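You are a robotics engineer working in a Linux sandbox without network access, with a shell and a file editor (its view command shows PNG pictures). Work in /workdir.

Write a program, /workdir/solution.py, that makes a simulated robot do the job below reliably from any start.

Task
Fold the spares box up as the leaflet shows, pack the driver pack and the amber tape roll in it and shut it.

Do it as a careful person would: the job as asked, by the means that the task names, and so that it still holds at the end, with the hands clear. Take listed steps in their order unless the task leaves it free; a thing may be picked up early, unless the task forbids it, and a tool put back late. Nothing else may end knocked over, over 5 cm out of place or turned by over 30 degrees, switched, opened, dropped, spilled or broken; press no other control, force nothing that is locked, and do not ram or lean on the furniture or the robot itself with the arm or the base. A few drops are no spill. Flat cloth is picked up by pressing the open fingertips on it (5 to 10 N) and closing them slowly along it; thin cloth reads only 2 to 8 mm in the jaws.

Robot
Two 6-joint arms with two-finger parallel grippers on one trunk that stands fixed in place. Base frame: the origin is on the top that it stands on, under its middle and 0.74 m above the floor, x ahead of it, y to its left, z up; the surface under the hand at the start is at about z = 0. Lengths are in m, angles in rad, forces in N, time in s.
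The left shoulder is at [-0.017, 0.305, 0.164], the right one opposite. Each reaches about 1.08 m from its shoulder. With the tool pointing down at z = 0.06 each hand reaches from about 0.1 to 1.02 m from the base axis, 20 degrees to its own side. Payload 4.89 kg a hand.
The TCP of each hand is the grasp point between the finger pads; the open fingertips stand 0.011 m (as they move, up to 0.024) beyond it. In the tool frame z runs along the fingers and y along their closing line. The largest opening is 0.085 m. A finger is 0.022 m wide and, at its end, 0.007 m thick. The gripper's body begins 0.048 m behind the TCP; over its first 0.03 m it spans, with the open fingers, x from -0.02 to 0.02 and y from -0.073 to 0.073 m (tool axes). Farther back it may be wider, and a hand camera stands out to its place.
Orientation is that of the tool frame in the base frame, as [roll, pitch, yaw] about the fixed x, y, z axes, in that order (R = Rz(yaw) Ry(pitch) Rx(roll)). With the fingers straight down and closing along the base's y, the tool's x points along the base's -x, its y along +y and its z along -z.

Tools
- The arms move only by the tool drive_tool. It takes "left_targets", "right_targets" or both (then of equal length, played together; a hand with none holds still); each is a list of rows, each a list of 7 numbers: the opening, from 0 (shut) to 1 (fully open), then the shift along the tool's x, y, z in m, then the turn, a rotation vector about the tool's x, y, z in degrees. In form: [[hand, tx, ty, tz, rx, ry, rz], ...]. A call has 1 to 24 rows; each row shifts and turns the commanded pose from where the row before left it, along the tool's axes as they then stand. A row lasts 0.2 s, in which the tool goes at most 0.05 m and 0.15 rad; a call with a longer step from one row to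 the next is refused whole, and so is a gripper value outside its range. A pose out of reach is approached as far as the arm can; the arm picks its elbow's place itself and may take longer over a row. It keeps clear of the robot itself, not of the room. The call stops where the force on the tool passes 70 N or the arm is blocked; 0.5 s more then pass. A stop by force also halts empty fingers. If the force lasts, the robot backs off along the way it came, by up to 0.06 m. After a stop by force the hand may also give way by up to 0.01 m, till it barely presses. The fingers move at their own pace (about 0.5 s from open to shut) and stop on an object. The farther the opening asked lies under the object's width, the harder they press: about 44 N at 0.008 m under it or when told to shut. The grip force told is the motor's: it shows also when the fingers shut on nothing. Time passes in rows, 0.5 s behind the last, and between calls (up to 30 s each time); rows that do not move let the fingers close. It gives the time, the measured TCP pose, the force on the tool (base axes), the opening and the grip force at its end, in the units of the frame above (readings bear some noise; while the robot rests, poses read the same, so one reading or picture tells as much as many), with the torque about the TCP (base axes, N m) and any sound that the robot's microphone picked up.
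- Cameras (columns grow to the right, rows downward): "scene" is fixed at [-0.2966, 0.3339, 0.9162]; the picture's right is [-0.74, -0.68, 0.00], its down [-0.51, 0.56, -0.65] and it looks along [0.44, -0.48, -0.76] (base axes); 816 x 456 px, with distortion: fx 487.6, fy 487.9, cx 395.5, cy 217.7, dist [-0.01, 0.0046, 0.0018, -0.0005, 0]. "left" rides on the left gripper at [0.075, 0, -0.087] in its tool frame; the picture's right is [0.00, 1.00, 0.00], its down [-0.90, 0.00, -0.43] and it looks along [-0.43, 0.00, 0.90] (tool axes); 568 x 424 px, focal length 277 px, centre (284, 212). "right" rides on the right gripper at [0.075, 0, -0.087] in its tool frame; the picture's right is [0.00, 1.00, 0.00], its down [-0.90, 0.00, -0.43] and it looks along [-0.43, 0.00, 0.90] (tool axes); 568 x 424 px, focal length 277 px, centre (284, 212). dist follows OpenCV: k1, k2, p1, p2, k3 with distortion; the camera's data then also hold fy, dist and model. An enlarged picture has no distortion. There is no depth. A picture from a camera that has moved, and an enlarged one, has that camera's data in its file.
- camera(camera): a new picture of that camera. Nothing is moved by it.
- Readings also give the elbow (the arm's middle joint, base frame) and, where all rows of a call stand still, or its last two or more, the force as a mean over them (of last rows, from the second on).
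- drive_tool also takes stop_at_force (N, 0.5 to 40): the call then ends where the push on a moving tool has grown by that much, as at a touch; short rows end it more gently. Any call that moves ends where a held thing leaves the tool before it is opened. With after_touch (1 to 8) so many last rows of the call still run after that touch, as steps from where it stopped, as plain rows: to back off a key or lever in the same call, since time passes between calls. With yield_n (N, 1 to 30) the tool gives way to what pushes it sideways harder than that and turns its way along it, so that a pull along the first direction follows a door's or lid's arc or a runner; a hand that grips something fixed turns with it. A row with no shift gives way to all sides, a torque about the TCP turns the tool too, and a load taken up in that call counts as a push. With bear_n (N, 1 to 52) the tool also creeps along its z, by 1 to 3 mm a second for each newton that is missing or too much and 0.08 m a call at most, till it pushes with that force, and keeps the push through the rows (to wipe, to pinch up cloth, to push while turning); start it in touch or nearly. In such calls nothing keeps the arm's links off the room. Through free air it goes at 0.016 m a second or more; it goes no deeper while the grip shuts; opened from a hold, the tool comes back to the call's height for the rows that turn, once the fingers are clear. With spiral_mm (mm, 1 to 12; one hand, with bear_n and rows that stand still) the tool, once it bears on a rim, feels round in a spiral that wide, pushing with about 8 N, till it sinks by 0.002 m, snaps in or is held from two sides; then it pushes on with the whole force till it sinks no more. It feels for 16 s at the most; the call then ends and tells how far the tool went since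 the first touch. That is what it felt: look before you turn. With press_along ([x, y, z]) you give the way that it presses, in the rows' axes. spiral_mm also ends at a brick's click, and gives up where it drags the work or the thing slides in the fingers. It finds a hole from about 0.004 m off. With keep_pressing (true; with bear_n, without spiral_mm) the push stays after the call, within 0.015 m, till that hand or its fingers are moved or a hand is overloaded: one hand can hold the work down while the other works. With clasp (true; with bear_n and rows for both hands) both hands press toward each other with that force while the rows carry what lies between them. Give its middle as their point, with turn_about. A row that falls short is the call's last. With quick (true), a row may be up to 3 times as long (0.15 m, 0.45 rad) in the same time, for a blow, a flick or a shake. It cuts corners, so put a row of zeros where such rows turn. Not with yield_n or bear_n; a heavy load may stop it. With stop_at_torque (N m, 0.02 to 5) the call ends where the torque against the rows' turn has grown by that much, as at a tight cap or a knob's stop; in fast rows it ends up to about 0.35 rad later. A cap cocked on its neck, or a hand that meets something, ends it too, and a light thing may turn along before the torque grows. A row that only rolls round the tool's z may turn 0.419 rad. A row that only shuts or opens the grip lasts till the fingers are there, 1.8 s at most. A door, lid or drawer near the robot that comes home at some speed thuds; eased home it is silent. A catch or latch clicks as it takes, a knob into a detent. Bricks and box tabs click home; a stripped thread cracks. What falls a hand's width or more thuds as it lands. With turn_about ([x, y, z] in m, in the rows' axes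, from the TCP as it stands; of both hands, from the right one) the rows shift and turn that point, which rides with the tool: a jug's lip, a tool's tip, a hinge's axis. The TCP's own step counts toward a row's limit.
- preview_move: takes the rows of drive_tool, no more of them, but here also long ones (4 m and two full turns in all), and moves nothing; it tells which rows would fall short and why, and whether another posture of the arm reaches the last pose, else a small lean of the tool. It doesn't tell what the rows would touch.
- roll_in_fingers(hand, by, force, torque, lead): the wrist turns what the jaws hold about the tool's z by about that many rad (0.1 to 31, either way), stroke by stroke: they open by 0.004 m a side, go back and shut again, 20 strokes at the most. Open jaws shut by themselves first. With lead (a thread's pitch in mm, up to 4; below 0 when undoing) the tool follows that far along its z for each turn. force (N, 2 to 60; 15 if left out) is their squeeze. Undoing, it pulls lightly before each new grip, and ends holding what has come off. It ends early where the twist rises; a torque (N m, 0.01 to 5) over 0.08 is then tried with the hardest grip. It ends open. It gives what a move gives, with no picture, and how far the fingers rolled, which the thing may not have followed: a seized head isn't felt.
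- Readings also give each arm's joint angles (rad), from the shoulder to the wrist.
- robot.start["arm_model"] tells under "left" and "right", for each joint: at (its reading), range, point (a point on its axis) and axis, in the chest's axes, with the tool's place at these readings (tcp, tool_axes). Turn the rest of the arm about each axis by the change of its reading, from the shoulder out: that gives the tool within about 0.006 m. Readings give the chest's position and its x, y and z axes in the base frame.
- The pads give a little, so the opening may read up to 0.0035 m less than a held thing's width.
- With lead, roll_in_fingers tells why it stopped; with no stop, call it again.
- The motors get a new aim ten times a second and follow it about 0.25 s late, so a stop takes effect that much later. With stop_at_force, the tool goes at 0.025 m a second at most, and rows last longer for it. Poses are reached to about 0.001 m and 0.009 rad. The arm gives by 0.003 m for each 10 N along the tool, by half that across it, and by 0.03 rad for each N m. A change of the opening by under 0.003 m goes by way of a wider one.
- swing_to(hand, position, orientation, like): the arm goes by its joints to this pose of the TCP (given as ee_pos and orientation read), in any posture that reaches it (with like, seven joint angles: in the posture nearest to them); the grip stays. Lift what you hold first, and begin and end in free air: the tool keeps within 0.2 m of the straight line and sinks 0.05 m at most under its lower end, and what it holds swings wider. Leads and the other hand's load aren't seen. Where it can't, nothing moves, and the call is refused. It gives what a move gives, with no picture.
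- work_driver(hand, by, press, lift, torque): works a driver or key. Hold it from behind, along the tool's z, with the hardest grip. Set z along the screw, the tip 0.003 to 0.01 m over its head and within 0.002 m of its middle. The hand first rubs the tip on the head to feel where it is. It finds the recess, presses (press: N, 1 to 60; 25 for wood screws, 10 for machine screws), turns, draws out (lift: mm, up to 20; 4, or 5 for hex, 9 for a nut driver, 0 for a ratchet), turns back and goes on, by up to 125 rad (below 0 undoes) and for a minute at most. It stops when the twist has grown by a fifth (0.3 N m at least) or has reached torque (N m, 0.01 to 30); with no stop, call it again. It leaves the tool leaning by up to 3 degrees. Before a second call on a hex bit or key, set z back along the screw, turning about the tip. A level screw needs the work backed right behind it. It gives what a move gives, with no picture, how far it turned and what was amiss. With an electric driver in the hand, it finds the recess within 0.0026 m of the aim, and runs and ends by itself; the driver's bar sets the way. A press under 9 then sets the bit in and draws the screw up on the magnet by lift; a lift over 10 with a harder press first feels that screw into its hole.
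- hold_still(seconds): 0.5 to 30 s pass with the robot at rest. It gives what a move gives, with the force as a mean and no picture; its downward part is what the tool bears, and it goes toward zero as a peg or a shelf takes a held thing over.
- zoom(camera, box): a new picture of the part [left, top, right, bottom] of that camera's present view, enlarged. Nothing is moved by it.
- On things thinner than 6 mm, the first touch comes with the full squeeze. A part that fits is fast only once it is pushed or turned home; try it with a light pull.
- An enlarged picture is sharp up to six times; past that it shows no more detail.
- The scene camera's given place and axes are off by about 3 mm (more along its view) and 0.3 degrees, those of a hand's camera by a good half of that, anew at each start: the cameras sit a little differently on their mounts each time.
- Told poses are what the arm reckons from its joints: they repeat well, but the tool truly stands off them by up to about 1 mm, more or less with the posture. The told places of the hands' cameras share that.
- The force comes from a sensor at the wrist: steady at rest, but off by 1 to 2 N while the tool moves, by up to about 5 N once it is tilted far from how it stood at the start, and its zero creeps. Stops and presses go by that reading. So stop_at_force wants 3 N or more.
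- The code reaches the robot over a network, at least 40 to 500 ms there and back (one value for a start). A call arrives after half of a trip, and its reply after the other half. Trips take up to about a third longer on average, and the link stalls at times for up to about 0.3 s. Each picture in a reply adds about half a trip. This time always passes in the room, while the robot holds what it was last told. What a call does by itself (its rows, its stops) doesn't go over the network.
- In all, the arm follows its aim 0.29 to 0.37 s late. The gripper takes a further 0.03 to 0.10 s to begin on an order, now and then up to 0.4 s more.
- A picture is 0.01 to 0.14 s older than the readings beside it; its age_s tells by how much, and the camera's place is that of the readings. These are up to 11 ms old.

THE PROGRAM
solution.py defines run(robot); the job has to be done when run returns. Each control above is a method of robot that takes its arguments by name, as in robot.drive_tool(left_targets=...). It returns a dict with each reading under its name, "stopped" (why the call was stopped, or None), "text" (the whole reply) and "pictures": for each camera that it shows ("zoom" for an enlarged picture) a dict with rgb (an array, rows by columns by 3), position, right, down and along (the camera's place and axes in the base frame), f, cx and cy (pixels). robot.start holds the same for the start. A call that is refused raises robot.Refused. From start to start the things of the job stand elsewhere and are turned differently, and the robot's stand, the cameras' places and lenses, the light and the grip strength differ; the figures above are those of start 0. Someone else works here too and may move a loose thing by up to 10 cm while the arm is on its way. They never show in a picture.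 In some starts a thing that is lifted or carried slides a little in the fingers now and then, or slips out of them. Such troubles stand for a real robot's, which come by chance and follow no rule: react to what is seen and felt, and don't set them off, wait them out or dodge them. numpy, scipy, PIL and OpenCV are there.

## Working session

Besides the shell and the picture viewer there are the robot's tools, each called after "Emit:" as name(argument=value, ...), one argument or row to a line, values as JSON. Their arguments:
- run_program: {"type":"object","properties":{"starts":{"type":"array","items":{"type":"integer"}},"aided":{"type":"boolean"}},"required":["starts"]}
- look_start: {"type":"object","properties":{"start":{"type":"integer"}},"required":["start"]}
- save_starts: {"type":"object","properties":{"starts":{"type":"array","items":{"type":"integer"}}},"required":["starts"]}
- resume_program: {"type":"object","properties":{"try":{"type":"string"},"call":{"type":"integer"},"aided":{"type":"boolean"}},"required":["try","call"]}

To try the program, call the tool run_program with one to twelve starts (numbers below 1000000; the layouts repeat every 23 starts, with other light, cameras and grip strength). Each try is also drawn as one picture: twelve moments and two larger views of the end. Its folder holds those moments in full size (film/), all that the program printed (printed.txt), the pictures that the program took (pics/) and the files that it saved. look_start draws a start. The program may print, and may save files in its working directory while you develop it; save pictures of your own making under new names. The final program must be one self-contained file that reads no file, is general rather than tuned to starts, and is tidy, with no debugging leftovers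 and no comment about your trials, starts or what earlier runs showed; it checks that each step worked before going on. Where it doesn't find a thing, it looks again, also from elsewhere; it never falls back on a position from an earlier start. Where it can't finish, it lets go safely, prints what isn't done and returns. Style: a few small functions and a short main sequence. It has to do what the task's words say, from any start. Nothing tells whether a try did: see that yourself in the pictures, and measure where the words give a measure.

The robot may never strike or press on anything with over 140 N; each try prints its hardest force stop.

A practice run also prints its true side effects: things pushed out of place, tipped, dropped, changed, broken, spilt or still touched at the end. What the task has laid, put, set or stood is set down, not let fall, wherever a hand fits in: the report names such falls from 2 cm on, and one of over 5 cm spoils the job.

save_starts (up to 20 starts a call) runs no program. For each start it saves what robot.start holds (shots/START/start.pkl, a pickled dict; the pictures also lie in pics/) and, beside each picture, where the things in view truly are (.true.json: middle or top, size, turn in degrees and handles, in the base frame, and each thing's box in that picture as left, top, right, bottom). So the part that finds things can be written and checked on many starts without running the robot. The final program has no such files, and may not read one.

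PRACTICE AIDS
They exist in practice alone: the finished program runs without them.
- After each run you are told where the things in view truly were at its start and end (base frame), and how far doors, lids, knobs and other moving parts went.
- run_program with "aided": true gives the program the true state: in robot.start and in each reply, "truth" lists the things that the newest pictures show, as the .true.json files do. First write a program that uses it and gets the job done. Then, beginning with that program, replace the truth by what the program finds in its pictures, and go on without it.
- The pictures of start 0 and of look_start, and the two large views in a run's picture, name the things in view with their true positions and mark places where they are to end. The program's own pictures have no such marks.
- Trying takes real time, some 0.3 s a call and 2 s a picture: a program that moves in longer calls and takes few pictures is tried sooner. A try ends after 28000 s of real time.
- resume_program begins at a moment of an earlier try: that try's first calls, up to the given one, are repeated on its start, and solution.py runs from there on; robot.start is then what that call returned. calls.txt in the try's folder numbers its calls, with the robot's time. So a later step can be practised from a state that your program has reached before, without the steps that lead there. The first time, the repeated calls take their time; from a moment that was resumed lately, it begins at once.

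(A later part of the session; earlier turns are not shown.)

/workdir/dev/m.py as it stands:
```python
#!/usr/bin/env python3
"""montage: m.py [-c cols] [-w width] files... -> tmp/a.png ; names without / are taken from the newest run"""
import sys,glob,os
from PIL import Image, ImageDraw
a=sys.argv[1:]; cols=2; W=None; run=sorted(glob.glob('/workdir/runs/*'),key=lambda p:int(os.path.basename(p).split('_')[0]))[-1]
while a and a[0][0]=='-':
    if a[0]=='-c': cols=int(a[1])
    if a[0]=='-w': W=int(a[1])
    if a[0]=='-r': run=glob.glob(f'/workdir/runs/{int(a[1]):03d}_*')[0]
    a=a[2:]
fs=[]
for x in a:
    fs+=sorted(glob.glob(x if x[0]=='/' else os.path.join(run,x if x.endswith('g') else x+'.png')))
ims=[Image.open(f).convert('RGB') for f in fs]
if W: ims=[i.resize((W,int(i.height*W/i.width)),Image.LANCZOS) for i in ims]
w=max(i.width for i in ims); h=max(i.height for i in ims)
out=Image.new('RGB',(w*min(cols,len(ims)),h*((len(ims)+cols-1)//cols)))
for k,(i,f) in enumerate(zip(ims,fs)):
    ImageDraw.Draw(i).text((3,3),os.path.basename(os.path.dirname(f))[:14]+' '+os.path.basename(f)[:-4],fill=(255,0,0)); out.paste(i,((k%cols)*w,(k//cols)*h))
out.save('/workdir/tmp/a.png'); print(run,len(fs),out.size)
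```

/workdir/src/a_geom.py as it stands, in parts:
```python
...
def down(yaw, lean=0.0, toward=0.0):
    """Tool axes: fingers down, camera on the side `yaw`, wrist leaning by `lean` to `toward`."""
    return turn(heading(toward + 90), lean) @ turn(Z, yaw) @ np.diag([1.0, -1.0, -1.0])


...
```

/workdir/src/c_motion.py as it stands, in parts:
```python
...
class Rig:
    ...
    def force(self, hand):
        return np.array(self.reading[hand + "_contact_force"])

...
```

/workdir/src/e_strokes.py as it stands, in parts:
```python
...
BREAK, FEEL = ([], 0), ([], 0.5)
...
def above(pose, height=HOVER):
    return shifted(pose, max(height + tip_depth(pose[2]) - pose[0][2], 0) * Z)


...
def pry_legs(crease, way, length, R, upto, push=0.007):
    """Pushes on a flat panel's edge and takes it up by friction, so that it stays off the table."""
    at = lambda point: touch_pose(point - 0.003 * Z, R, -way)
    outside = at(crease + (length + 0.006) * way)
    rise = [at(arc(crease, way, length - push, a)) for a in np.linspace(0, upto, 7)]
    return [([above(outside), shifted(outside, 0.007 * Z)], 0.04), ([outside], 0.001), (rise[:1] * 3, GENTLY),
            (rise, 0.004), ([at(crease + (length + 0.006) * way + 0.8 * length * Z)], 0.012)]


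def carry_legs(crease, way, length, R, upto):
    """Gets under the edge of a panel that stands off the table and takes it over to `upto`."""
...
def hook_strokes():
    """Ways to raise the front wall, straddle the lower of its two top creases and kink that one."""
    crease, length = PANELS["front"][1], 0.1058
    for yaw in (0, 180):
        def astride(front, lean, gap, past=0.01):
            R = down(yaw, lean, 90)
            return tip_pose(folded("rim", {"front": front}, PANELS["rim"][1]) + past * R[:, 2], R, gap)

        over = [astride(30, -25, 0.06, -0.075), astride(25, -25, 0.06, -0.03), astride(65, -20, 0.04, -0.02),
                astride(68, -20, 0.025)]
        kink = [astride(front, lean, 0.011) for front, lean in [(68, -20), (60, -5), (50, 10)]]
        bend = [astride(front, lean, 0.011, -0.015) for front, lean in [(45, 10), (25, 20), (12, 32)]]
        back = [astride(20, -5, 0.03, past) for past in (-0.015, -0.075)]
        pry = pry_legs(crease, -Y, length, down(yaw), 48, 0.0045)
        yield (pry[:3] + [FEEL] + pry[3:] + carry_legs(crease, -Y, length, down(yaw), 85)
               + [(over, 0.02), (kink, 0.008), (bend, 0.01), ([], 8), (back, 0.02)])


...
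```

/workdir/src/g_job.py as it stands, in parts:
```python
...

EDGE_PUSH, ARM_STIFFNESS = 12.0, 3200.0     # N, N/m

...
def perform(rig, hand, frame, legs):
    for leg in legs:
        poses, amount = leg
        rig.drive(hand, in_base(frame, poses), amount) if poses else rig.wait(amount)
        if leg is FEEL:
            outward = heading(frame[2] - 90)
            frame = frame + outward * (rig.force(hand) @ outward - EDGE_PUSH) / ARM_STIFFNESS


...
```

```bash
cd /workdir/dev; cat at; ./l 1 | cut -c1-200 | head -40; ./m.py -c 4 -w 380 'v0[3-9]' 'v1[0-1]'
```

```text
#!/bin/bash
# at run start tag [n]: state before the n-th occurrence of a step
cd /workdir/dev; d=$(printf "../runs/%03d_start$2" $1)
p=$(grep -E "^# |<t=" $d/log.txt | grep -B1 -m${4:-1} -F "# $3" | grep "<t=" | tail -1 | sed 's/.* p\([0-9]*\) .*/\1/'); python3 st.py $1 $2 $p
#### /workdir/runs/080_start14
# hook
r1 e=-1,0,0 F=0,0,0 o=0 g=33 <> 0.225 0.124 152.0  S-=86 S+=84 FE-=82? FE+=84 BE-=89 BE+=89
r2 e=-1,0,10 F=2,6,28 o=0 g=31 <>  
l3 e=1,2,0 F=1,-1,1 o=0 g=33 <>  
l4 e=1,2,2 F=3,1,11 o=0 g=33 <>  
l5 e=-1,-3,2 F=2,-16,8 o=0 g=33 <>  
l6 e=-1,-3,2 F=2,-16,8 o=0 g=33 <>  
l7 e=0,-2,1 F=-1,-11,1 o=0 g=33 <>  FR=3 RIM=5 IN=5
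l8 e=0,-1,1 F=-2,-9,2 o=0 g=33 <>  FR=10 RIM=13 IN=12
l9 e=0,2,0 F=0,-1,1 o=0 g=33 <>  FR=-1 RIM=2 IN=-1
l10 e=0,2,0 F=0,-1,1 o=0 g=33 <>  
l11 e=0,1,-1 F=0,0,1 o=0 g=33 <>  
l12 e=1,2,0 F=0,-1,2 o=0 g=33 <>  
l13 e=0,2,0 F=0,-1,0 o=0 g=33 <>  
l14 e=1,1,0 F=0,-1,1 o=0 g=33 <>  
l15 e=0,1,0 F=0,-1,1 o=0 g=33 <>  
l16 e=0,1,0 F=-1,-1,1 o=0 g=33 <>  
l17 e=0,1,0 F=0,-1,1 o=0 g=33 <>  
l18 e=0,1,0 F=0,0,1 o=0 g=33 <>  
l19 e=0,1,0 F=0,0,1 o=0 g=33 <>  
l20 e=1,1,0 F=0,-1,1 o=0 g=33 <>  
l21 e=0,1,0 F=0,-2,2 o=60 g=0 <>  
l22 e=0,1,0 F=0,-2,2 o=25 g=0 <> 0.226 0.124 152.0  
l23 e=0,1,0 F=0,-1,1 o=11 g=0 <>  
l24 e=0,1,0 F=-1,0,1 o=11 g=0 <>  
l25 e=0,1,0 F=-1,0,1 o=11 g=0 <>  
l26 e=0,2,0 F=-1,0,0 o=11 g=0 <>  
l27 e=0,1,0 F=-1,-1,0 o=30 g=0 <>  
r28 e=-1,0,0 F=-1,0,0 o=0 g=33 <> 0.225 0.124 152.0  
r29 e=-1,0,0 F=-1,-1,0 o=0 g=33 <>  
end t 722.1 cpu 7
/workdir/runs/080_start14 9 (1520, 849)
```

View /workdir/start0/pics/000_scene.png

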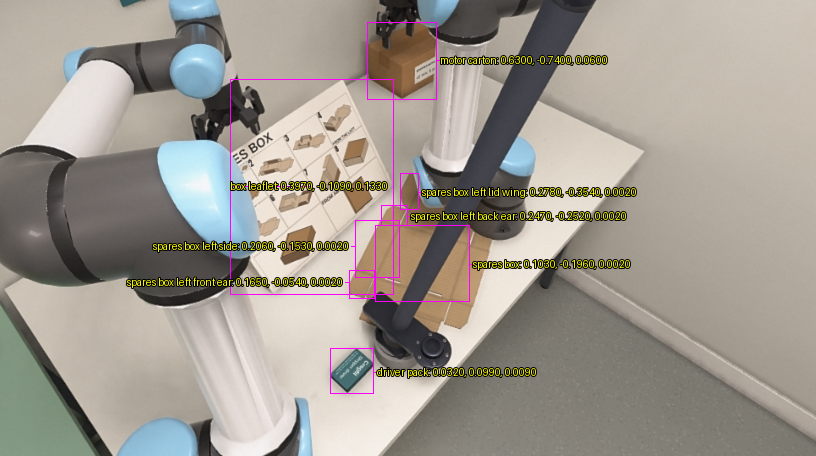

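```bash
cd /workdir; python3 - <<'E'
import re
p='src/e_strokes.py'; s=open(p).read()
s=s.replace('''    for yaw in (0, 180):
        def astride(''','''    for yaw, sideways in itertools.product((0, 180), (90, 270)):
        def astride(''')
s=s.replace('''        pry = pry_legs(crease, -Y, length, down(yaw), 48, 0.0045)
        yield (pry[:3] + [FEEL] + pry[3:] + carry_legs(crease, -Y, length, down(yaw), 85)
               + [(over, 0.02), (kink, 0.008), (bend, 0.01), ([], 8), (back, 0.02)])''','''        pry = pry_legs(crease, -Y, length, down(sideways), 78, 0.0045)
        yield pry[:3] + [FEEL] + pry[3:] + [(over, 0.02), (kink, 0.008), (bend, 0.01), ([], 8), (back, 0.02)]''')
s=s.replace("for a in np.linspace(0, upto, 7)]\n    return [([above(outside)","for a in np.linspace(0, upto, 1 + upto // 9)]\n    return [([above(outside)")
open(p,'w').write(s)
E
cd dev; ./at 74 14 hook; ./b spy state res t2
```

```text
214 625.5 s camera hook [  0.225   0.123 151.714] {'side-': 87, 'side+': 85, 'front ear-': 80, 'front ear+': 82, 'back ear-': 88, 'back ear+': 80}
```

Emit:
resume_program(
  try="074_start14",
  call=214,
  aided=true,
)

```text
start 14: the program ran to its end; ended at 716 s after 53 calls; force stops 0; side effects: none; picture: runs/081_start14/film.png
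truly, at the start (base frame, m): spares box middle [0.078, 0.233, 0.002], turned 158.0 degrees; driver pack middle [0.307, 0.521, 0.009], turned -8.0 degrees; spares box inside top [0.078, 0.231, 0.003], turned 158.0 degrees; amber tape roll middle [0.162, 0.622, 0.008], turned 63.0 degrees; box leaflet middle [0.492, 0.183, 0.133], turned -99.0 degrees; spares box left side middle [0.182, 0.191, 0.002], turned to -0.0 degrees (shut 90.0, open 0.0); spares box left back ear middle [0.142, 0.092, 0.002], turned to 0.0 degrees (shut 90.0, open 0.0); spares box left front ear middle [0.222, 0.291, 0.002], turned to -0.0 degrees (shut 90.0, open 0.0); spares box left lid wing middle [0.093, -0.002, 0.002], turned to 0.0 degrees (shut 90.0, open 0.0)
truly, at the end (base frame, m): spares box middle [0.225, 0.123, 0.002], turned 151.0 degrees; driver pack middle [0.307, 0.521, 0.009], turned -8.0 degrees; spares box inside top [0.224, 0.122, 0.003], turned 151.0 degrees; amber tape roll middle [0.162, 0.622, 0.008], turned 63.0 degrees; spares box inner wall middle [0.289, 0.241, 0.056], turned to 1.4 degrees (shut 90.0, open 0.0); spares box wall top middle [0.286, 0.235, 0.029], turned to 46.9 degrees (shut 90.0, open 0.0); spares box left back ear middle [0.241, 0.025, 0.031], turned to 89.1 degrees (shut 90.0, open 0.0); spares box front wall middle [0.275, 0.215, 0.014], turned to 27.8 degrees (shut 90.0, open 0.0); spares box back wall middle [0.174, 0.029, 0.002], turned to 0.0 degrees (shut 90.0, open 0.0); spares box right front ear middle [0.211, 0.224, 0.03], turned to 83.8 degrees (shut 90.0, open 0.0); spares box left front ear middle [0.318, 0.166, 0.031], turned to 81.8 degrees (shut 90.0, open 0.0); spares box right back ear middle [0.134, 0.083, 0.03],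 turned to 88.6 degrees (shut 90.0, open 0.0); spares box lid middle [0.125, -0.06, 0.002], turned to -0.0 degrees (shut 90.0, open 0.0); spares box left lid wing middle [0.213, -0.112, 0.002], turned to 0.1 degrees (shut 90.0, open 0.0); spares box left side middle [0.304, 0.08, 0.027], turned to 82.3 degrees (shut 90.0, open 0.0); spares box right lid wing middle [0.034, -0.015, 0.002], turned to 0.1 degrees (shut 90.0, open 0.0)
truly, parts that move: spares box left side turns from 90 (shut) to 0 (open) degrees: -0 at the start, -0 to 86.2 on the way, 82.3 at the end; spares box left back ear turns from 90 (shut) to 0 (open) degrees: 0 at the start, 0 to 89.2 on the way, 89.1 at the end; spares box left front ear turns from 90 (shut) to 0 (open) degrees: -0 at the start, -0 to 84.4 on the way, 81.8 at the end; spares box left lid wing turns from 90 (shut) to 0 (open) degrees: 0 at the start, 0 to 0.1 on the way, 0.1 at the end; spares box right back ear turns from 90 (shut) to 0 (open) degrees: 88.8 at the start, 88.6 to 88.8 on the way, 88.6 at the end; spares box right side turns from 90 (shut) to 0 (open) degrees: 84.3 at the start, 83.4 to 84.3 on the way, 83.4 at the end; spares box back wall turns from 90 (shut) to 0 (open) degrees: 0 at the start, 0 to 2.4 on the way, 0 at the end; spares box lid turns from 90 (shut) to 0 (open) degrees: 0 at the start, 0 to 0.5 on the way, -0 at the end
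```

```bash
cd /workdir/dev; ./l
```

```text
#### /workdir/runs/081_start14
# hook
r1 e=-1,0,0 F=-1,0,0 o=0 g=33 <> 0.225 0.124 152.0  S-=86 S+=84 FE-=82 FE+=84 BE-=89 BE+=89
r2 e=-1,0,10 F=2,6,28 o=0 g=31 <>  
l3 e=0,2,-1 F=0,0,2 o=0 g=33 <>  
l4 e=0,1,2 F=3,1,11 o=0 g=33 <>  
l5 e=-1,-5,3 F=1,-23,7 o=0 g=30 <> 0.225 0.123 152.0  
l6 e=-1,-4,3 F=1,-22,7 o=0 g=31 <>  
l7 e=-1,-2,1 F=-1,-12,2 o=0 g=30 <>  FR=4 RIM=5 IN=5
l8 e=0,0,1 F=-1,-8,2 o=0 g=31 <>  FR=15 RIM=14 IN=13
l9 e=0,1,1 F=-2,-4,3 o=0 g=31 <>  FR=29 RIM=23
l10 e=0,0,1 F=2,-4,5 o=0 g=31 <>  S-=85 FR=48 RIM=25 IN=12
l11 e=0,1,0 F=0,-3,2 o=0 g=31 <>  S-=84 FE-=84 FR=61 RIM=24 IN=10
l12 e=0,2,0 F=0,-1,1 o=0 g=33 <>  FE-=82 FR=28 RIM=11 IN=1
l13 e=0,1,0 F=0,-2,1 o=60 g=0 <>  
l14 e=0,0,2 F=1,-6,6 o=26 g=2 <>  FR=52 RIM=16 IN=3
l15 e=0,2,0 F=0,0,1 o=11 g=1 <> 1 S-=82 FR=56 RIM=19 IN=6
l16 e=0,3,0 F=1,6,1 o=14 g=10 <> 0.226 0.124 151.0  FR=45 RIM=41 IN=12
r17 e=-2,-1,10 F=-3,3,30 o=0 g=31 <> 0.226 0.123 151.0 2 FR=50 RIM=31 IN=7 BK=2
l18 e=0,1,1 F=0,1,3 o=12 g=3 <> 0.226 0.124 151.0  FR=41 RIM=46 IN=12 BK=-0
l19 e=0,1,1 F=1,-2,5 o=11 g=1 <>  FR=27 RIM=80
l20 e=1,1,1 F=0,-1,0 o=30 g=0 <>  FR=28 RIM=47 IN=1
r21 e=0,0,-1 F=-1,1,0 o=0 g=32 <> 0.225 0.123 151.0  
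r22 e=0,0,-1 F=-1,0,0 o=0 g=33 <>  
end t 715.5 cpu 6
```

```bash
cd /workdir; python3 - <<'E'
p='src/g_job.py'; s=open(p).read()
s=s.replace("EDGE_PUSH, ARM_STIFFNESS = 12.0,","EDGE_PUSH, ARM_STIFFNESS = 10.5,")
s=s.replace('''    for leg in legs:
        poses, amount = leg''','''    unloaded = rig.force(hand)
    for leg in legs:
        poses, amount = leg''')
s=s.replace("(rig.force(hand) @ outward - EDGE_PUSH)","((rig.force(hand) - unloaded) @ outward - EDGE_PUSH)")
open(p,'w').write(s)
E
cd dev; ./b spy
```

```text
(no output)
```

Emit:
run_program(
  starts=[0,2,4,5,7,9,10,12],
  aided=true,
)

```text
start 0: the program ran to its end; ended at 1410 s after 619 calls; force stops 3, the hardest at 70 N; side effects: none; picture: runs/082_start0/film.png
truly, at the start (base frame, m): spares box middle [0.103, -0.196, 0.002], turned -158.0 degrees; driver pack middle [0.032, 0.099, 0.009], turned 91.0 degrees; box leaflet middle [0.397, -0.109, 0.133], turned -86.0 degrees; motor carton middle [0.63, -0.74, 0.06], turned -94.0 degrees; spares box left side middle [0.206, -0.153, 0.002], turned to 0.0 degrees (shut 90.0, open 0.0); spares box left front ear middle [0.165, -0.054, 0.002], turned to -0.0 degrees (shut 90.0, open 0.0); spares box left lid wing middle [0.278, -0.354, 0.002], turned to 0.0 degrees (shut 90.0, open 0.0); spares box left back ear middle [0.247, -0.252, 0.002], turned to 0.0 degrees (shut 90.0, open 0.0)
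truly, at the end (base frame, m): spares box lid middle [0.324, 0.24, 0.053], turned to 91.9 degrees (shut 90.0, open 0.0); spares box left lid wing middle [0.353, 0.163, 0.034], turned to 90.3 degrees (shut 90.0, open 0.0); spares box right lid wing middle [0.302, 0.318, 0.034], turned to 93.7 degrees (shut 90.0, open 0.0); spares box left side middle [0.358, 0.16, 0.027], turned to 89.2 degrees (shut 90.0, open 0.0); spares box right side middle [0.303, 0.325, 0.027], turned to 89.2 degrees (shut 90.0, open 0.0); spares box wall top middle [0.405, 0.267, 0.053], turned to 88.8 degrees (shut 90.0, open 0.0); spares box back wall middle [0.252, 0.216, 0.027], turned to 87.5 degrees (shut 90.0, open 0.0); spares box lid flap middle [0.397, 0.264, 0.033], turned to 87.7 degrees (shut 90.0, open 0.0); spares box inner wall middle [0.401, 0.266, 0.028], turned to 90.4 degrees (shut 90.0, open 0.0); spares box front wall middle [0.408, 0.268, 0.027], turned to 89.4 degrees (shut 90.0, open 0.0); box leaflet middle [0.397, -0.109, 0.133], turned -86.0 degrees
truly, parts that move: spares box left side turns from 90 (shut) to 0 (open) degrees: 0 at the start, 0 to 143.2 on the way, 89.2 at the end; spares box left front ear turns from 90 (shut) to 0 (open) degrees: -0 at the start, -19.7 to 141.7 on the way, 89.6 at the end; spares box left lid wing turns from 90 (shut) to 0 (open) degrees: 0 at the start, 0 to 159.3 on the way, 90.3 at the end; spares box left back ear turns from 90 (shut) to 0 (open) degrees: 0 at the start, -19.6 to 149.9 on the way, 89.4 at the end; spares box wall top turns from 90 (shut) to 0 (open) degrees: -0 at the start, -0 to 97.3 on the way, 88.8 at the end; spares box inner wall turns from 90 (shut) to 0 (open) degrees: -0 at the start, -0 to 109.4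 on the way, 90.4 at the end; spares box front wall turns from 90 (shut) to 0 (open) degrees: -0 at the start, -0.1 to 90.5 on the way, 89.4 at the end; spares box right front ear turns from 90 (shut) to 0 (open) degrees: -0 at the start, -19.9 to 141.3 on the way, 89.6 at the end

start 2: the program ran to its end; ended at 1349 s after 566 calls; force stops 0; side effects: none; picture: runs/082_start2/film.png
truly, at the start (base frame, m): spares box middle [0.153, -0.072, 0.002], turned 175.0 degrees; driver pack middle [0.117, 0.243, 0.009], turned 83.0 degrees; spares box inside top [0.153, -0.074, 0.003], turned 175.0 degrees; amber tape roll middle [0.315, 0.096, 0.008], turned -173.0 degrees; box leaflet middle [0.545, -0.066, 0.133], turned -89.0 degrees; spares box left back ear middle [0.254, -0.189, 0.002], turned to 0.0 degrees (shut 90.0, open 0.0); spares box left side middle [0.264, -0.083, 0.002], turned to 0.0 degrees (shut 90.0, open 0.0)
truly, at the end (base frame, m): spares box middle [0.325, 0.277, 0.002], turned 167.0 degrees; driver pack middle [0.288, 0.274, 0.012], turned -12.0 degrees; spares box inside top [0.325, 0.276, 0.003], turned 167.0 degrees; amber tape roll middle [0.36, 0.264, 0.011], turned -5.0 degrees; spares box lid flap middle [0.291, 0.124, 0.199], turned to 54.6 degrees (shut 90.0, open 0.0); spares box lid middle [0.294, 0.138, 0.11], turned to 24.7 degrees (shut 90.0, open 0.0); spares box left lid wing middle [0.376, 0.137, 0.12], turned to 94.3 degrees (shut 90.0, open 0.0); spares box right lid wing middle [0.214, 0.173, 0.12], turned to 79.3 degrees (shut 90.0, open 0.0); spares box left back ear middle [0.365, 0.187, 0.027], turned to 87.6 degrees (shut 90.0, open 0.0); spares box right back ear middle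 [0.252, 0.214, 0.027], turned to 90.2 degrees (shut 90.0, open 0.0); spares box wall top middle [0.343, 0.354, 0.053], turned to 89.1 degrees (shut 90.0, open 0.0); spares box back wall middle [0.303, 0.18, 0.02], turned to 45.6 degrees (shut 90.0, open 0.0); spares box left side middle [0.41, 0.258, 0.027], turned to 89.5 degrees (shut 90.0, open 0.0); spares box right side middle [0.241, 0.297, 0.027], turned to 89.9 degrees (shut 90.0, open 0.0); spares box inner wall middle [0.342, 0.35, 0.028], turned to 90.1 degrees (shut 90.0, open 0.0); spares box front wall middle [0.344, 0.357, 0.027], turned to 89.4 degrees (shut 90.0, open 0.0)
truly, parts that move: spares box left back ear turns from 90 (shut) to 0 (open) degrees: 0 at the start, -23.5 to 148 on the way, 87.6 at the end; spares box left side turns from 90 (shut) to 0 (open) degrees: 0 at the start, 0 to 144.6 on the way, 89.5 at the end; spares box left front ear turns from 90 (shut) to 0 (open) degrees: -0 at the start, -23.6 to 139.1 on the way, 89.6 at the end; spares box front wall turns from 90 (shut) to 0 (open) degrees: -0 at the start, -1.2 to 90.5 on the way, 89.4 at the end; spares box wall top turns from 90 (shut) to 0 (open) degrees: -0 at the start, -0 to 97.2 on the way, 89.1 at the end; spares box inner wall turns from 90 (shut) to 0 (open) degrees: -0 at the start, -0 to 100.4 on the way, 90.1 at the end; spares box right front ear turns from 90 (shut) to 0 (open) degrees: -0 at the start, -7.7 to 140.8 on the way, 89.6 at the end; spares box back wall turns from 90 (shut) to 0 (open) degrees: -0 at the start, -0.3 to 91 on the way, 45.6 at the end

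start 4: the program ran to its end; ended at 945 s after 427 calls; force stops 0; side effects: none; picture: runs/082_start4/film.png
truly, at the start (base frame, m): spares box middle [0.248, -0.04, 0.002], turned 160.0 degrees; spares box inside top [0.248, -0.042, 0.003], turned 160.0 degrees; amber tape roll middle [0.004, 0.179, 0.008], turned 50.0 degrees; box leaflet middle [0.564, -0.037, 0.133], turned -85.0 degrees; spares box left front ear middle [0.39, 0.022, 0.002], turned to -0.0 degrees (shut 90.0, open 0.0); spares box left side middle [0.354, -0.079, 0.002], turned to 0.0 degrees (shut 90.0, open 0.0); spares box left back ear middle [0.317, -0.179, 0.002], turned to 0.0 degrees (shut 90.0, open 0.0); spares box front wall middle [0.285, 0.06, 0.002], turned to -0.0 degrees (shut 90.0, open 0.0); spares box wall top middle [0.295, 0.087, 0.002], turned to -0.0 degrees (shut 90.0, open 0.0); spares box inner wall middle [0.305, 0.114, 0.002], turned to -0.0 degrees (shut 90.0, open 0.0); spares box left lid wing middle [0.271, -0.275, 0.002], turned to 0.0 degrees (shut 90.0, open 0.0); spares box back wall middle [0.211, -0.141, 0.002], turned to -0.0 degrees (shut 90.0, open 0.0)
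truly, at the end (base frame, m): spares box wall top middle [0.381, 0.277, 0.052], turned to 92.4 degrees (shut 90.0, open 0.0); spares box lid flap middle [0.378, 0.27, 0.032], turned to 87.5 degrees (shut 90.0, open 0.0); spares box front wall middle [0.382, 0.281, 0.027], turned to 89.4 degrees (shut 90.0, open 0.0); spares box lid middle [0.352, 0.197, 0.053], turned to 92.2 degrees (shut 90.0, open 0.0); spares box inner wall middle [0.38, 0.274, 0.027], turned to 86.8 degrees (shut 90.0, open 0.0); spares box back wall middle [0.326, 0.126, 0.027], turned to 87.5 degrees (shut 90.0, open 0.0); spares box right lid wing middle [0.277, 0.228, 0.033], turned to 93.3 degrees (shut 90.0, open 0.0); spares box left lid wing middle [0.43, 0.172, 0.033], turned to 90.3 degrees (shut 90.0, open 0.0); spares box right side middle [0.273, 0.233, 0.027], turned to 89.6 degrees (shut 90.0, open 0.0); spares box left side middle [0.436, 0.174, 0.027], turned to 89.6 degrees (shut 90.0, open 0.0); box leaflet middle [0.564, -0.037, 0.133], turned -85.0 degrees
truly, parts that move: spares box left front ear turns from 90 (shut) to 0 (open) degrees: -0 at the start, -11.9 to 142.5 on the way, 89.6 at the end; spares box left side turns from 90 (shut) to 0 (open) degrees: 0 at the start, 0 to 140.1 on the way, 89.6 at the end; spares box left back ear turns from 90 (shut) to 0 (open) degrees: 0 at the start, -11.9 to 152 on the way, 89.5 at the end; spares box front wall turns from 90 (shut) to 0 (open) degrees: -0 at the start, -0.1 to 90.5 on the way, 89.4 at the end; spares box wall top turns from 90 (shut) to 0 (open) degrees: -0 at the start, -0 to 97.4 on the way, 92.4 at the end; spares box inner wall turns from 90 (shut) to 0 (open) degrees: -0 at the start, -0 to 100.6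 on the way, 86.8 at the end; spares box left lid wing turns from 90 (shut) to 0 (open) degrees: 0 at the start, 0 to 158.8 on the way, 90.3 at the end; spares box back wall turns from 90 (shut) to 0 (open) degrees: -0 at the start, -0.2 to 90.5 on the way, 87.5 at the end

start 5: the program ran to its end; ended at 1378 s after 624 calls; force stops 1, the hardest at 70 N; side effects: none; picture: runs/082_start5/film.png
truly, at the start (base frame, m): spares box middle [0.085, -0.178, 0.002], turned -158.0 degrees; driver pack middle [0.192, 0.1, 0.009], turned -141.0 degrees; amber tape roll middle [0.067, 0.233, 0.008], turned 121.0 degrees; box leaflet middle [0.42, -0.084, 0.133], turned -80.0 degrees; motor carton middle [0.63, -0.74, 0.06], turned -94.0 degrees; spares box left side middle [0.189, -0.136, 0.002], turned to 0.0 degrees (shut 90.0, open 0.0); spares box left front ear middle [0.148, -0.036, 0.002], turned to -0.0 degrees (shut 90.0, open 0.0); spares box left back ear middle [0.229, -0.235, 0.002], turned to 0.0 degrees (shut 90.0, open 0.0); spares box left lid wing middle [0.26, -0.337, 0.002], turned to 0.0 degrees (shut 90.0, open 0.0); spares box lid middle [0.164, -0.372, 0.002], turned to 0.0 degrees (shut 90.0, open 0.0); spares box front wall middle [0.045, -0.079, 0.002], turned to -0.0 degrees (shut 90.0, open 0.0); spares box wall top middle [0.034, -0.052, 0.002], turned to -0.0 degrees (shut 90.0, open 0.0); spares box back wall middle [0.126, -0.278, 0.002], turned to -0.0 degrees (shut 90.0, open 0.0)
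truly, at the end (base frame, m): spares box middle [0.064, -0.134, 0.002], turned 119.0 degrees; spares box lid middle [0.057, -0.137, 0.054], turned to 91.5 degrees (shut 90.0, open 0.0); spares box wall top middle [0.133, -0.096, 0.052], turned to 91.1 degrees (shut 90.0, open 0.0); spares box left lid wing middle [0.099, -0.206, 0.034], turned to 94.4 degrees (shut 90.0, open 0.0); spares box lid flap middle [0.125, -0.1, 0.034], turned to 88.0 degrees (shut 90.0, open 0.0); spares box left side middle [0.105, -0.21, 0.027], turned to 89.7 degrees (shut 90.0, open 0.0); spares box inner wall middle [0.129, -0.098, 0.027], turned to 88.1 degrees (shut 90.0, open 0.0); spares box right lid wing middle [0.021, -0.063, 0.034], turned to 89.5 degrees (shut 90.0, open 0.0); spares box front wall middle [0.135, -0.094, 0.027], turned to 89.4 degrees (shut 90.0, open 0.0); spares box back wall middle [-0.009, -0.173, 0.027], turned to 87.5 degrees (shut 90.0, open 0.0); spares box right side middle [0.022, -0.057, 0.027], turned to 89.6 degrees (shut 90.0, open 0.0); spares box right back ear middle [-0.033, -0.12, 0.027], turned to 89.4 degrees (shut 90.0, open 0.0); box leaflet middle [0.42, -0.084, 0.133], turned -80.0 degrees
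truly, parts that move: spares box left side turns from 90 (shut) to 0 (open) degrees: 0 at the start, 0 to 143.1 on the way, 89.7 at the end; spares box left front ear turns from 90 (shut) to 0 (open) degrees: -0 at the start, -19.5 to 139.9 on the way, 89.6 at the end; spares box left back ear turns from 90 (shut) to 0 (open) degrees: 0 at the start, -19.5 to 148.9 on the way, 89.4 at the end; spares box left lid wing turns from 90 (shut) to 0 (open) degrees: 0 at the start, 0 to 158.1 on the way, 94.4 at the end; spares box lid turns from 90 (shut) to 0 (open) degrees: 0 at the start, -2.7 to 91.5 on the way, 91.5 at the end; spares box front wall turns from 90 (shut) to 0 (open) degrees: -0 at the start, -0.1 to 90.5 on the way, 89.4 at the end; spares box wall top turns from 90 (shut) to 0 (open) degrees: -0 at the start, -0 to 95.3 on the way, 91.1 at the end; spares box back wall turns from 90 (shut) to 0 (open) degrees: -0 at the start, -0.5 to 90.5 on the way, 87.5 at the end

start 7: the program ran to its end; ended at 1087 s after 485 calls; force stops 2, the hardest at 70 N; side effects: none; picture: runs/082_start7/film.png
truly, at the start (base frame, m): spares box middle [0.065, -0.162, 0.002], turned -180.0 degrees; driver pack middle [0.177, 0.211, 0.009], turned -152.0 degrees; spares box inside top [0.065, -0.164, 0.003], turned -180.0 degrees; amber tape roll middle [0.257, 0.038, 0.008], turned 112.0 degrees; motor carton middle [0.63, -0.74, 0.06], turned -94.0 degrees; box leaflet middle [0.484, -0.175, 0.133], turned -70.0 degrees; spares box left lid wing middle [0.168, -0.374, 0.002], turned to 0.0 degrees (shut 90.0, open 0.0)
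truly, at the end (base frame, m): spares box middle [0.303, 0.111, 0.002], turned 140.0 degrees; spares box inside top [0.301, 0.11, 0.003], turned 140.0 degrees; spares box right lid wing middle [0.238, 0.161, 0.034], turned to 92.8 degrees (shut 90.0, open 0.0); spares box wall top middle [0.353, 0.171, 0.052], turned to 91.8 degrees (shut 90.0, open 0.0); spares box right side middle [0.237, 0.168, 0.027], turned to 90.1 degrees (shut 90.0, open 0.0); spares box lid middle [0.298, 0.106, 0.053], turned to 91.8 degrees (shut 90.0, open 0.0); spares box right back ear middle [0.208, 0.089, 0.027], turned to 89.5 degrees (shut 90.0, open 0.0); spares box left lid wing middle [0.363, 0.055, 0.034], turned to 90.0 degrees (shut 90.0, open 0.0); spares box lid flap middle [0.348, 0.165, 0.033], turned to 87.7 degrees (shut 90.0, open 0.0); spares box left side middle [0.369, 0.055, 0.027], turned to 89.5 degrees (shut 90.0, open 0.0); spares box front wall middle [0.356, 0.174, 0.027], turned to 89.4 degrees (shut 90.0, open 0.0); spares box inner wall middle [0.351, 0.168, 0.027], turned to 87.4 degrees (shut 90.0, open 0.0); spares box back wall middle [0.249, 0.048, 0.027], turned to 87.5 degrees (shut 90.0, open 0.0); box leaflet middle [0.484, -0.175, 0.133], turned -70.0 degrees
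truly, parts that move: spares box left lid wing turns from 90 (shut) to 0 (open) degrees: 0 at the start, 0 to 162.1 on the way, 90 at the end; spares box left side turns from 90 (shut) to 0 (open) degrees: 0 at the start, 0 to 143 on the way, 89.5 at the end; spares box left front ear turns from 90 (shut) to 0 (open) degrees: -0 at the start, -19.3 to 138.8 on the way, 89.6 at the end; spares box inner wall turns from 90 (shut) to 0 (open) degrees: -0 at the start, -0 to 103.1 on the way, 87.4 at the end; spares box wall top turns from 90 (shut) to 0 (open) degrees: -0 at the start, -0 to 97.3 on the way, 91.8 at the end; spares box front wall turns from 90 (shut) to 0 (open) degrees: -0 at the start, -0.4 to 90.5 on the way, 89.4 at the end; spares box right front ear turns from 90 (shut) to 0 (open) degrees: -0 at the start, -13.4 to 139.7 on the way, 89.6 at the end; spares box back wall turns from 90 (shut) to 0 (open) degrees: -0 at the start, -0.7 to 90.5 on the way, 87.5 at the end

start 9: the program ran to its end; ended at 953 s after 435 calls; force stops 2, the hardest at 70 N; side effects: none; picture: runs/082_start9/film.png
truly, at the start (base frame, m): spares box middle [0.227, 0.001, 0.002], turned 156.0 degrees; driver pack middle [0.243, 0.305, 0.009], turned 85.0 degrees; spares box inside top [0.227, -0.001, 0.003], turned 156.0 degrees; amber tape roll middle [0.025, 0.176, 0.008], turned 64.0 degrees; box leaflet middle [0.515, -0.018, 0.133], turned -84.0 degrees; spares box left front ear middle [0.374, 0.052, 0.002], turned to -0.0 degrees (shut 90.0, open 0.0); spares box left side middle [0.329, -0.046, 0.002], turned to 0.0 degrees (shut 90.0, open 0.0); spares box wall top middle [0.284, 0.125, 0.002], turned to -0.0 degrees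 (shut 90.0, open 0.0); spares box front wall middle [0.272, 0.099, 0.002], turned to -0.0 degrees (shut 90.0, open 0.0); spares box inner wall middle [0.296, 0.151, 0.002], turned to -0.0 degrees (shut 90.0, open 0.0); spares box left back ear middle [0.285, -0.143, 0.002], turned to 0.0 degrees (shut 90.0, open 0.0); clogged hot end middle [0.38, 1.12, 0.06], turned -90.0 degrees
truly, at the end (base frame, m): spares box middle [0.302, 0.248, 0.002], turned 163.0 degrees; spares box lid middle [0.3, 0.241, 0.053], turned to 91.9 degrees (shut 90.0, open 0.0); spares box wall top middle [0.324, 0.324, 0.053], turned to 91.0 degrees (shut 90.0, open 0.0); spares box left lid wing middle [0.378, 0.222, 0.034], turned to 94.9 degrees (shut 90.0, open 0.0); spares box right lid wing middle [0.222, 0.268, 0.034], turned to 89.2 degrees (shut 90.0, open 0.0); spares box left side middle [0.385, 0.224, 0.027], turned to 89.4 degrees (shut 90.0, open 0.0); spares box left front ear middle [0.379, 0.307, 0.027], turned to 89.6 degrees (shut 90.0, open 0.0); spares box right side middle [0.219, 0.273, 0.027], turned to 89.4 degrees (shut 90.0, open 0.0); spares box lid flap middle [0.322, 0.316, 0.033], turned to 87.7 degrees (shut 90.0, open 0.0); spares box inner wall middle [0.323, 0.32, 0.027], turned to 88.2 degrees (shut 90.0, open 0.0); spares box front wall middle [0.325, 0.327, 0.027], turned to 89.4 degrees (shut 90.0, open 0.0); spares box back wall middle [0.278, 0.169, 0.027], turned to 87.5 degrees (shut 90.0, open 0.0); spares box left back ear middle [0.335, 0.156, 0.027], turned to 89.4 degrees (shut 90.0, open 0.0); box leaflet middle [0.515, -0.018, 0.133], turned -84.0 degrees
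truly, parts that move: spares box left front ear turns from 90 (shut) to 0 (open) degrees: -0 at the start, -11 to 140.3 on the way, 89.6 at the end; spares box left side turns from 90 (shut) to 0 (open) degrees: 0 at the start, 0 to 139.9 on the way, 89.4 at the end; spares box wall top turns from 90 (shut) to 0 (open) degrees: -0 at the start, -0 to 97.6 on the way, 91 at the end; spares box front wall turns from 90 (shut) to 0 (open) degrees: -0 at the start, -0.1 to 90.5 on the way, 89.4 at the end; spares box inner wall turns from 90 (shut) to 0 (open) degrees: -0 at the start, -0 to 108.5 on the way, 88.2 at the end; spares box left back ear turns from 90 (shut) to 0 (open) degrees: 0 at the start, -11 to 147.8 on the way, 89.4 at the end; spares box right side turns from 90 (shut) to 0 (open) degrees: 0 at the start, 0 to 140.1 on the way, 89.4 at the end; spares box back wall turns from 90 (shut) to 0 (open) degrees: -0 at the start, -0.3 to 90.5 on the way, 87.5 at the end

start 10: the program ran to its end; ended at 1199 s after 473 calls; force stops 1, the hardest at 70 N; side effects: none; picture: runs/082_start10/film.png
truly, at the start (base frame, m): spares box middle [0.202, -0.149, 0.002], turned -161.0 degrees; driver pack middle [0.233, 0.182, 0.009], turned 29.0 degrees; spares box inside top [0.202, -0.151, 0.003], turned -161.0 degrees; amber tape roll middle [0.114, 0.123, 0.008], turned -52.0 degrees; box leaflet middle [0.497, -0.112, 0.133], turned -93.0 degrees; spares box left lid wing middle [0.367, -0.318, 0.002], turned to 0.0 degrees (shut 90.0, open 0.0); spares box lid flap middle [0.301, -0.44, 0.002], turned to 0.0 degrees (shut 90.0, open 0.0); spares box left back ear middle [0.342, -0.214, 0.002], turned to 0.0 degrees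 (shut 90.0, open 0.0); spares box lid middle [0.269, -0.347, 0.002], turned to 0.0 degrees (shut 90.0, open 0.0); motor carton middle [0.68, -0.69, 0.06], turned -94.0 degrees; spares box back wall middle [0.236, -0.251, 0.002], turned to -0.0 degrees (shut 90.0, open 0.0); spares box left side middle [0.308, -0.113, 0.002], turned to 0.0 degrees (shut 90.0, open 0.0)
truly, at the end (base frame, m): spares box wall top middle [0.39, 0.263, 0.052], turned to 93.6 degrees (shut 90.0, open 0.0); spares box lid middle [0.343, 0.192, 0.053], turned to 92.3 degrees (shut 90.0, open 0.0); spares box left lid wing middle [0.413, 0.149, 0.033], turned to 90.1 degrees (shut 90.0, open 0.0); spares box left side middle [0.419, 0.15, 0.027], turned to 89.7 degrees (shut 90.0, open 0.0); spares box right lid wing middle [0.278, 0.239, 0.033], turned to 94.1 degrees (shut 90.0, open 0.0); spares box right side middle [0.275, 0.246, 0.027], turned to 89.7 degrees (shut 90.0, open 0.0); spares box lid flap middle [0.386, 0.256, 0.032], turned to 87.3 degrees (shut 90.0, open 0.0); spares box inner wall middle [0.388, 0.26, 0.027], turned to 85.6 degrees (shut 90.0, open 0.0); spares box front wall middle [0.392, 0.266, 0.027], turned to 89.5 degrees (shut 90.0, open 0.0); spares box back wall middle [0.301, 0.129, 0.027], turned to 87.5 degrees (shut 90.0, open 0.0); box leaflet middle [0.497, -0.112, 0.133], turned -93.0 degrees
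truly, parts that move: spares box left lid wing turns from 90 (shut) to 0 (open) degrees: 0 at the start, 0 to 157.8 on the way, 90.1 at the end; spares box lid flap turns from 90 (shut) to 0 (open) degrees: 0 at the start, 0 to 127.1 on the way, 87.3 at the end; spares box left back ear turns from 90 (shut) to 0 (open) degrees: 0 at the start, -12.2 to 150.7 on the way, 89.7 at the end; spares box lid turns from 90 (shut) to 0 (open) degrees: 0 at the start, -2.7 to 92.3 on the way, 92.3 at the end; spares box back wall turns from 90 (shut) to 0 (open) degrees: -0 at the start, -0.5 to 90.5 on the way, 87.5 at the end; spares box left side turns from 90 (shut) to 0 (open) degrees: 0 at the start, 0 to 140.5 on the way, 89.7 at the end; spares box right lid wing turns from 90 (shut) to 0 (open) degrees: 0 at the start, 0 to 157.5 on the way, 94.1 at the end; spares box right back ear turns from 90 (shut) to 0 (open) degrees: 0 at the start, -14.1 to 148.6 on the way, 89.4 at the end

start 12: the program ran to its end; ended at 1068 s after 477 calls; force stops 7, the hardest at 70 N; side effects: none; picture: runs/082_start12/film.png
truly, at the start (base frame, m): spares box middle [0.082, 0.158, 0.002], turned -179.0 degrees; driver pack middle [0.211, 0.404, 0.009], turned 177.0 degrees; spares box inside top [0.082, 0.157, 0.003], turned -179.0 degrees; amber tape roll middle [0.285, 0.263, 0.008], turned -175.0 degrees; box leaflet middle [0.49, 0.103, 0.133], turned -109.0 degrees; spares box left back ear middle [0.196, 0.054, 0.002], turned to 0.0 degrees (shut 90.0, open 0.0); spares box left lid wing middle [0.188, -0.052, 0.002], turned to 0.0 degrees (shut 90.0, open 0.0); spares box left side middle [0.194, 0.161, 0.002], turned to 0.0 degrees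 (shut 90.0, open 0.0)
truly, at the end (base frame, m): spares box middle [0.281, 0.155, 0.002], turned 149.0 degrees; spares box wall top middle [0.321, 0.223, 0.052], turned to 92.3 degrees (shut 90.0, open 0.0); spares box right lid wing middle [0.209, 0.193, 0.033], turned to 93.3 degrees (shut 90.0, open 0.0); spares box lid flap middle [0.316, 0.216, 0.032], turned to 87.4 degrees (shut 90.0, open 0.0); spares box front wall middle [0.322, 0.226, 0.027], turned to 89.4 degrees (shut 90.0, open 0.0); spares box inner wall middle [0.319, 0.22, 0.027], turned to 86.9 degrees (shut 90.0, open 0.0); spares box right side middle [0.206, 0.2, 0.027], turned to 89.6 degrees (shut 90.0, open 0.0); spares box lid middle [0.277, 0.149, 0.053], turned to 92.3 degrees (shut 90.0, open 0.0); box leaflet middle [0.49, 0.103, 0.133], turned -109.0 degrees; spares box back wall middle [0.238, 0.084, 0.027], turned to 87.5 degrees (shut 90.0, open 0.0); spares box left lid wing middle [0.349, 0.11, 0.033], turned to 90.0 degrees (shut 90.0, open 0.0); spares box left side middle [0.355, 0.111, 0.027], turned to 89.6 degrees (shut 90.0, open 0.0); spares box left back ear middle [0.29, 0.058, 0.027], turned to 89.4 degrees (shut 90.0, open 0.0)
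truly, parts that move: spares box left back ear turns from 90 (shut) to 0 (open) degrees: 0 at the start, -14.8 to 149.7 on the way, 89.4 at the end; spares box left lid wing turns from 90 (shut) to 0 (open) degrees: 0 at the start, 0 to 159.6 on the way, 90 at the end; spares box left side turns from 90 (shut) to 0 (open) degrees: 0 at the start, 0 to 141.8 on the way, 89.6 at the end; spares box front wall turns from 90 (shut) to 0 (open) degrees: -0 at the start, -0.3 to 90.5 on the way, 89.4 at the end; spares box back wall turns from 90 (shut) to 0 (open) degrees: -0 at the start, -0.5 to 90.5 on the way, 87.5 at the end; spares box right side turns from 90 (shut) to 0 (open) degrees: 0 at the start, 0 to 142.1 on the way, 89.6 at the end; spares box wall top turns from 90 (shut) to 0 (open) degrees: -0 at the start, -0 to 96.2 on the way, 92.3 at the end; spares box right front ear turns from 90 (shut) to 0 (open) degrees: -0 at the start, -16.8 to 142.7 on the way, 89.6 at the end
```

```bash
cd /workdir/dev; ./s
```

```text
[0=0] 0.2,-0.8,0.4 walls [-1. 1.] x -0.11 0.73 clutter 2303 slide pack {t=113 right passed its limit [ 0.0931 -0.2136  0.0292]} S- S+ slide BE- slide FE- BE+ slide FE+ slide hook slide tuck cc slide roll W- flap slide W+ {t=983 left passed its limit a [0.0259 0.1498 0.0244]} loosen pack roll slide shut {t=1180 right the arm was blocked (forearm on someth [ 0.4362 -0.029   } [FAILED in fold : the right arm was held up (stopped in row 20 (right hand): t] shut {t=1232 right passed its limit  [0.4188 0.271  0.0741]} shut shut [end t 1409.2 cpu 74] err 5.7
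[2=2] -1.7,-2.5,1.0 walls [-1. 1.] x -0.055 0.78 clutter 2285 S-(n2 a0.93) slide roll S+ FE- FE+ BE- BE+ hook<RIM=1/41> tuck cc W- slide W+<W+=83/84> flap loosen pack roll shut<LID=17/11> slide W+ [FAILED in confirm : the box has moved] W+<LID=17/7> slide [FAILED in confirm : the box has moved]<LID=17/2> slide<LID=17/2> shut(n4 a0.90)<LID=25/13><W+=79/94><FL=55/127> tuck [FAILED in fold : the hands have no room](n4 a0.91)<LID=25/13><W+=79/88><FL=55/130> tuck [FAILED in fold : the hands have no room](n6 a0.91)<LID=25/14><W+=79/90><FL=55/134> slide(n2 a0.93)<LID=25/13><FL=55/134> BE- [FAILED in fold : the hands have no room](n2 a0.93)<LID=25/13><FL=55/134> tuck [FAILED in fold : the hands have no room](n2 a0.93)<LID=25/13><FL=55/134> tuck [FAILED in fold : the hands have no room](n2 a0.93)<LID=25/13><FL=55/134> [Stopped, as 'tuck' didn't work out. Not done: tuck, shut.] [end t 1348.1 cpu 144] err 26.1
[4=4] 7.7,0.5,1.0 walls [-1. 1.] x -0.055 0.78 clutter 2296 S- S+ FE- FE+ BE- BE+ hook<FR=25/23> tuck cc slide pack W- W+ flap loosen pack roll roll shut [end t 944.7 cpu 42] err 2.4
[5=5] 7.5,0.7,0.8 walls [-1. 1.] x -0.105 0.73 clutter 2496 slide S- S+ slide FE- BE- slide FE+ slide pack BE+ slide roll hook tuck pack pack pack cc slide W- slide W+ {t=948 right passed its limit  [ 0.0843 -0.1196  0.0233]} flap loosen pack pack roll roll slide shut [end t 1377.5 cpu 72] err 3.4
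[7=7] 11.0,1.0,0.4 walls [-1. 1.] x -0.11 0.73 clutter 2518 slide roll S- slide S+ {t=265 right passed its limit  [ 0.0374 -0.1449  0.024 ]} FE- slide pack FE+ BE- BE+ hook<RIM=1/40> tuck cc slide W- W+ slide flap {t=877 right passed its limit  [ 0.0623 -0.1416  0.0249]} loosen pack roll shut [end t 1086.7 cpu 60] err 2.5
[9=9] 2.9,-0.3,0.8 walls [-1. 1.] x -0.055 0.78 clutter 1914 slide S- S+ FE- FE+ slide pack BE- BE+ hook tuck cc W- flap {t=673 right passed its limit  [ 0.1334 -0.1241  0.0237]} slide W+ loosen pack roll shut {t=914 left passed its limit a [0.3292 0.3376 0.0737]} [end t 952.6 cpu 52] err 3.2
[10=10] 1.1,-0.6,1.0 walls [-1. 1.] x -0.055 0.78 clutter 2264 S- slide S+ FE- FE+ BE- slide pack roll BE+ hook<RIM=45/52> tuck<FR=51/51><RIM=57/66><IN=49/41> tuck cc W- W+ flap {t=961 right passed its limit  [ 0.1727 -0.0996  0.0234]} loosen pack roll shut [end t 1197.3 cpu 53] err 1.9
[12=12] 0.3,0.4,0.2 walls [-0.71 1. ] x -0.105 0.73 clutter 2092 slide roll {t=99 left passed its limit  [0.1112 0.2025 0.0266]} {t=103 left passed its limit  [0.1403 0.2018 0.0259]} S- slide S+ {t=258 left passed its limit a [0.0618 0.1442 0.0275]} {t=273 left passed its limit a [0.0639 0.1426 0.0243]} FE- BE- slide FE+ BE+ hook {t=562 left passed its limit a [0.2379 0.1636 0.0244]} slide tuck cc W- W+ slide flap {t=857 right passed its limit  [ 0.0875 -0.1316  0.0239]} loosen pack roll shut {t=1026 left passed its limit a [0.3291 0.2375 0.0739]} [end t 1067.3 cpu 58] err 2.9
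```

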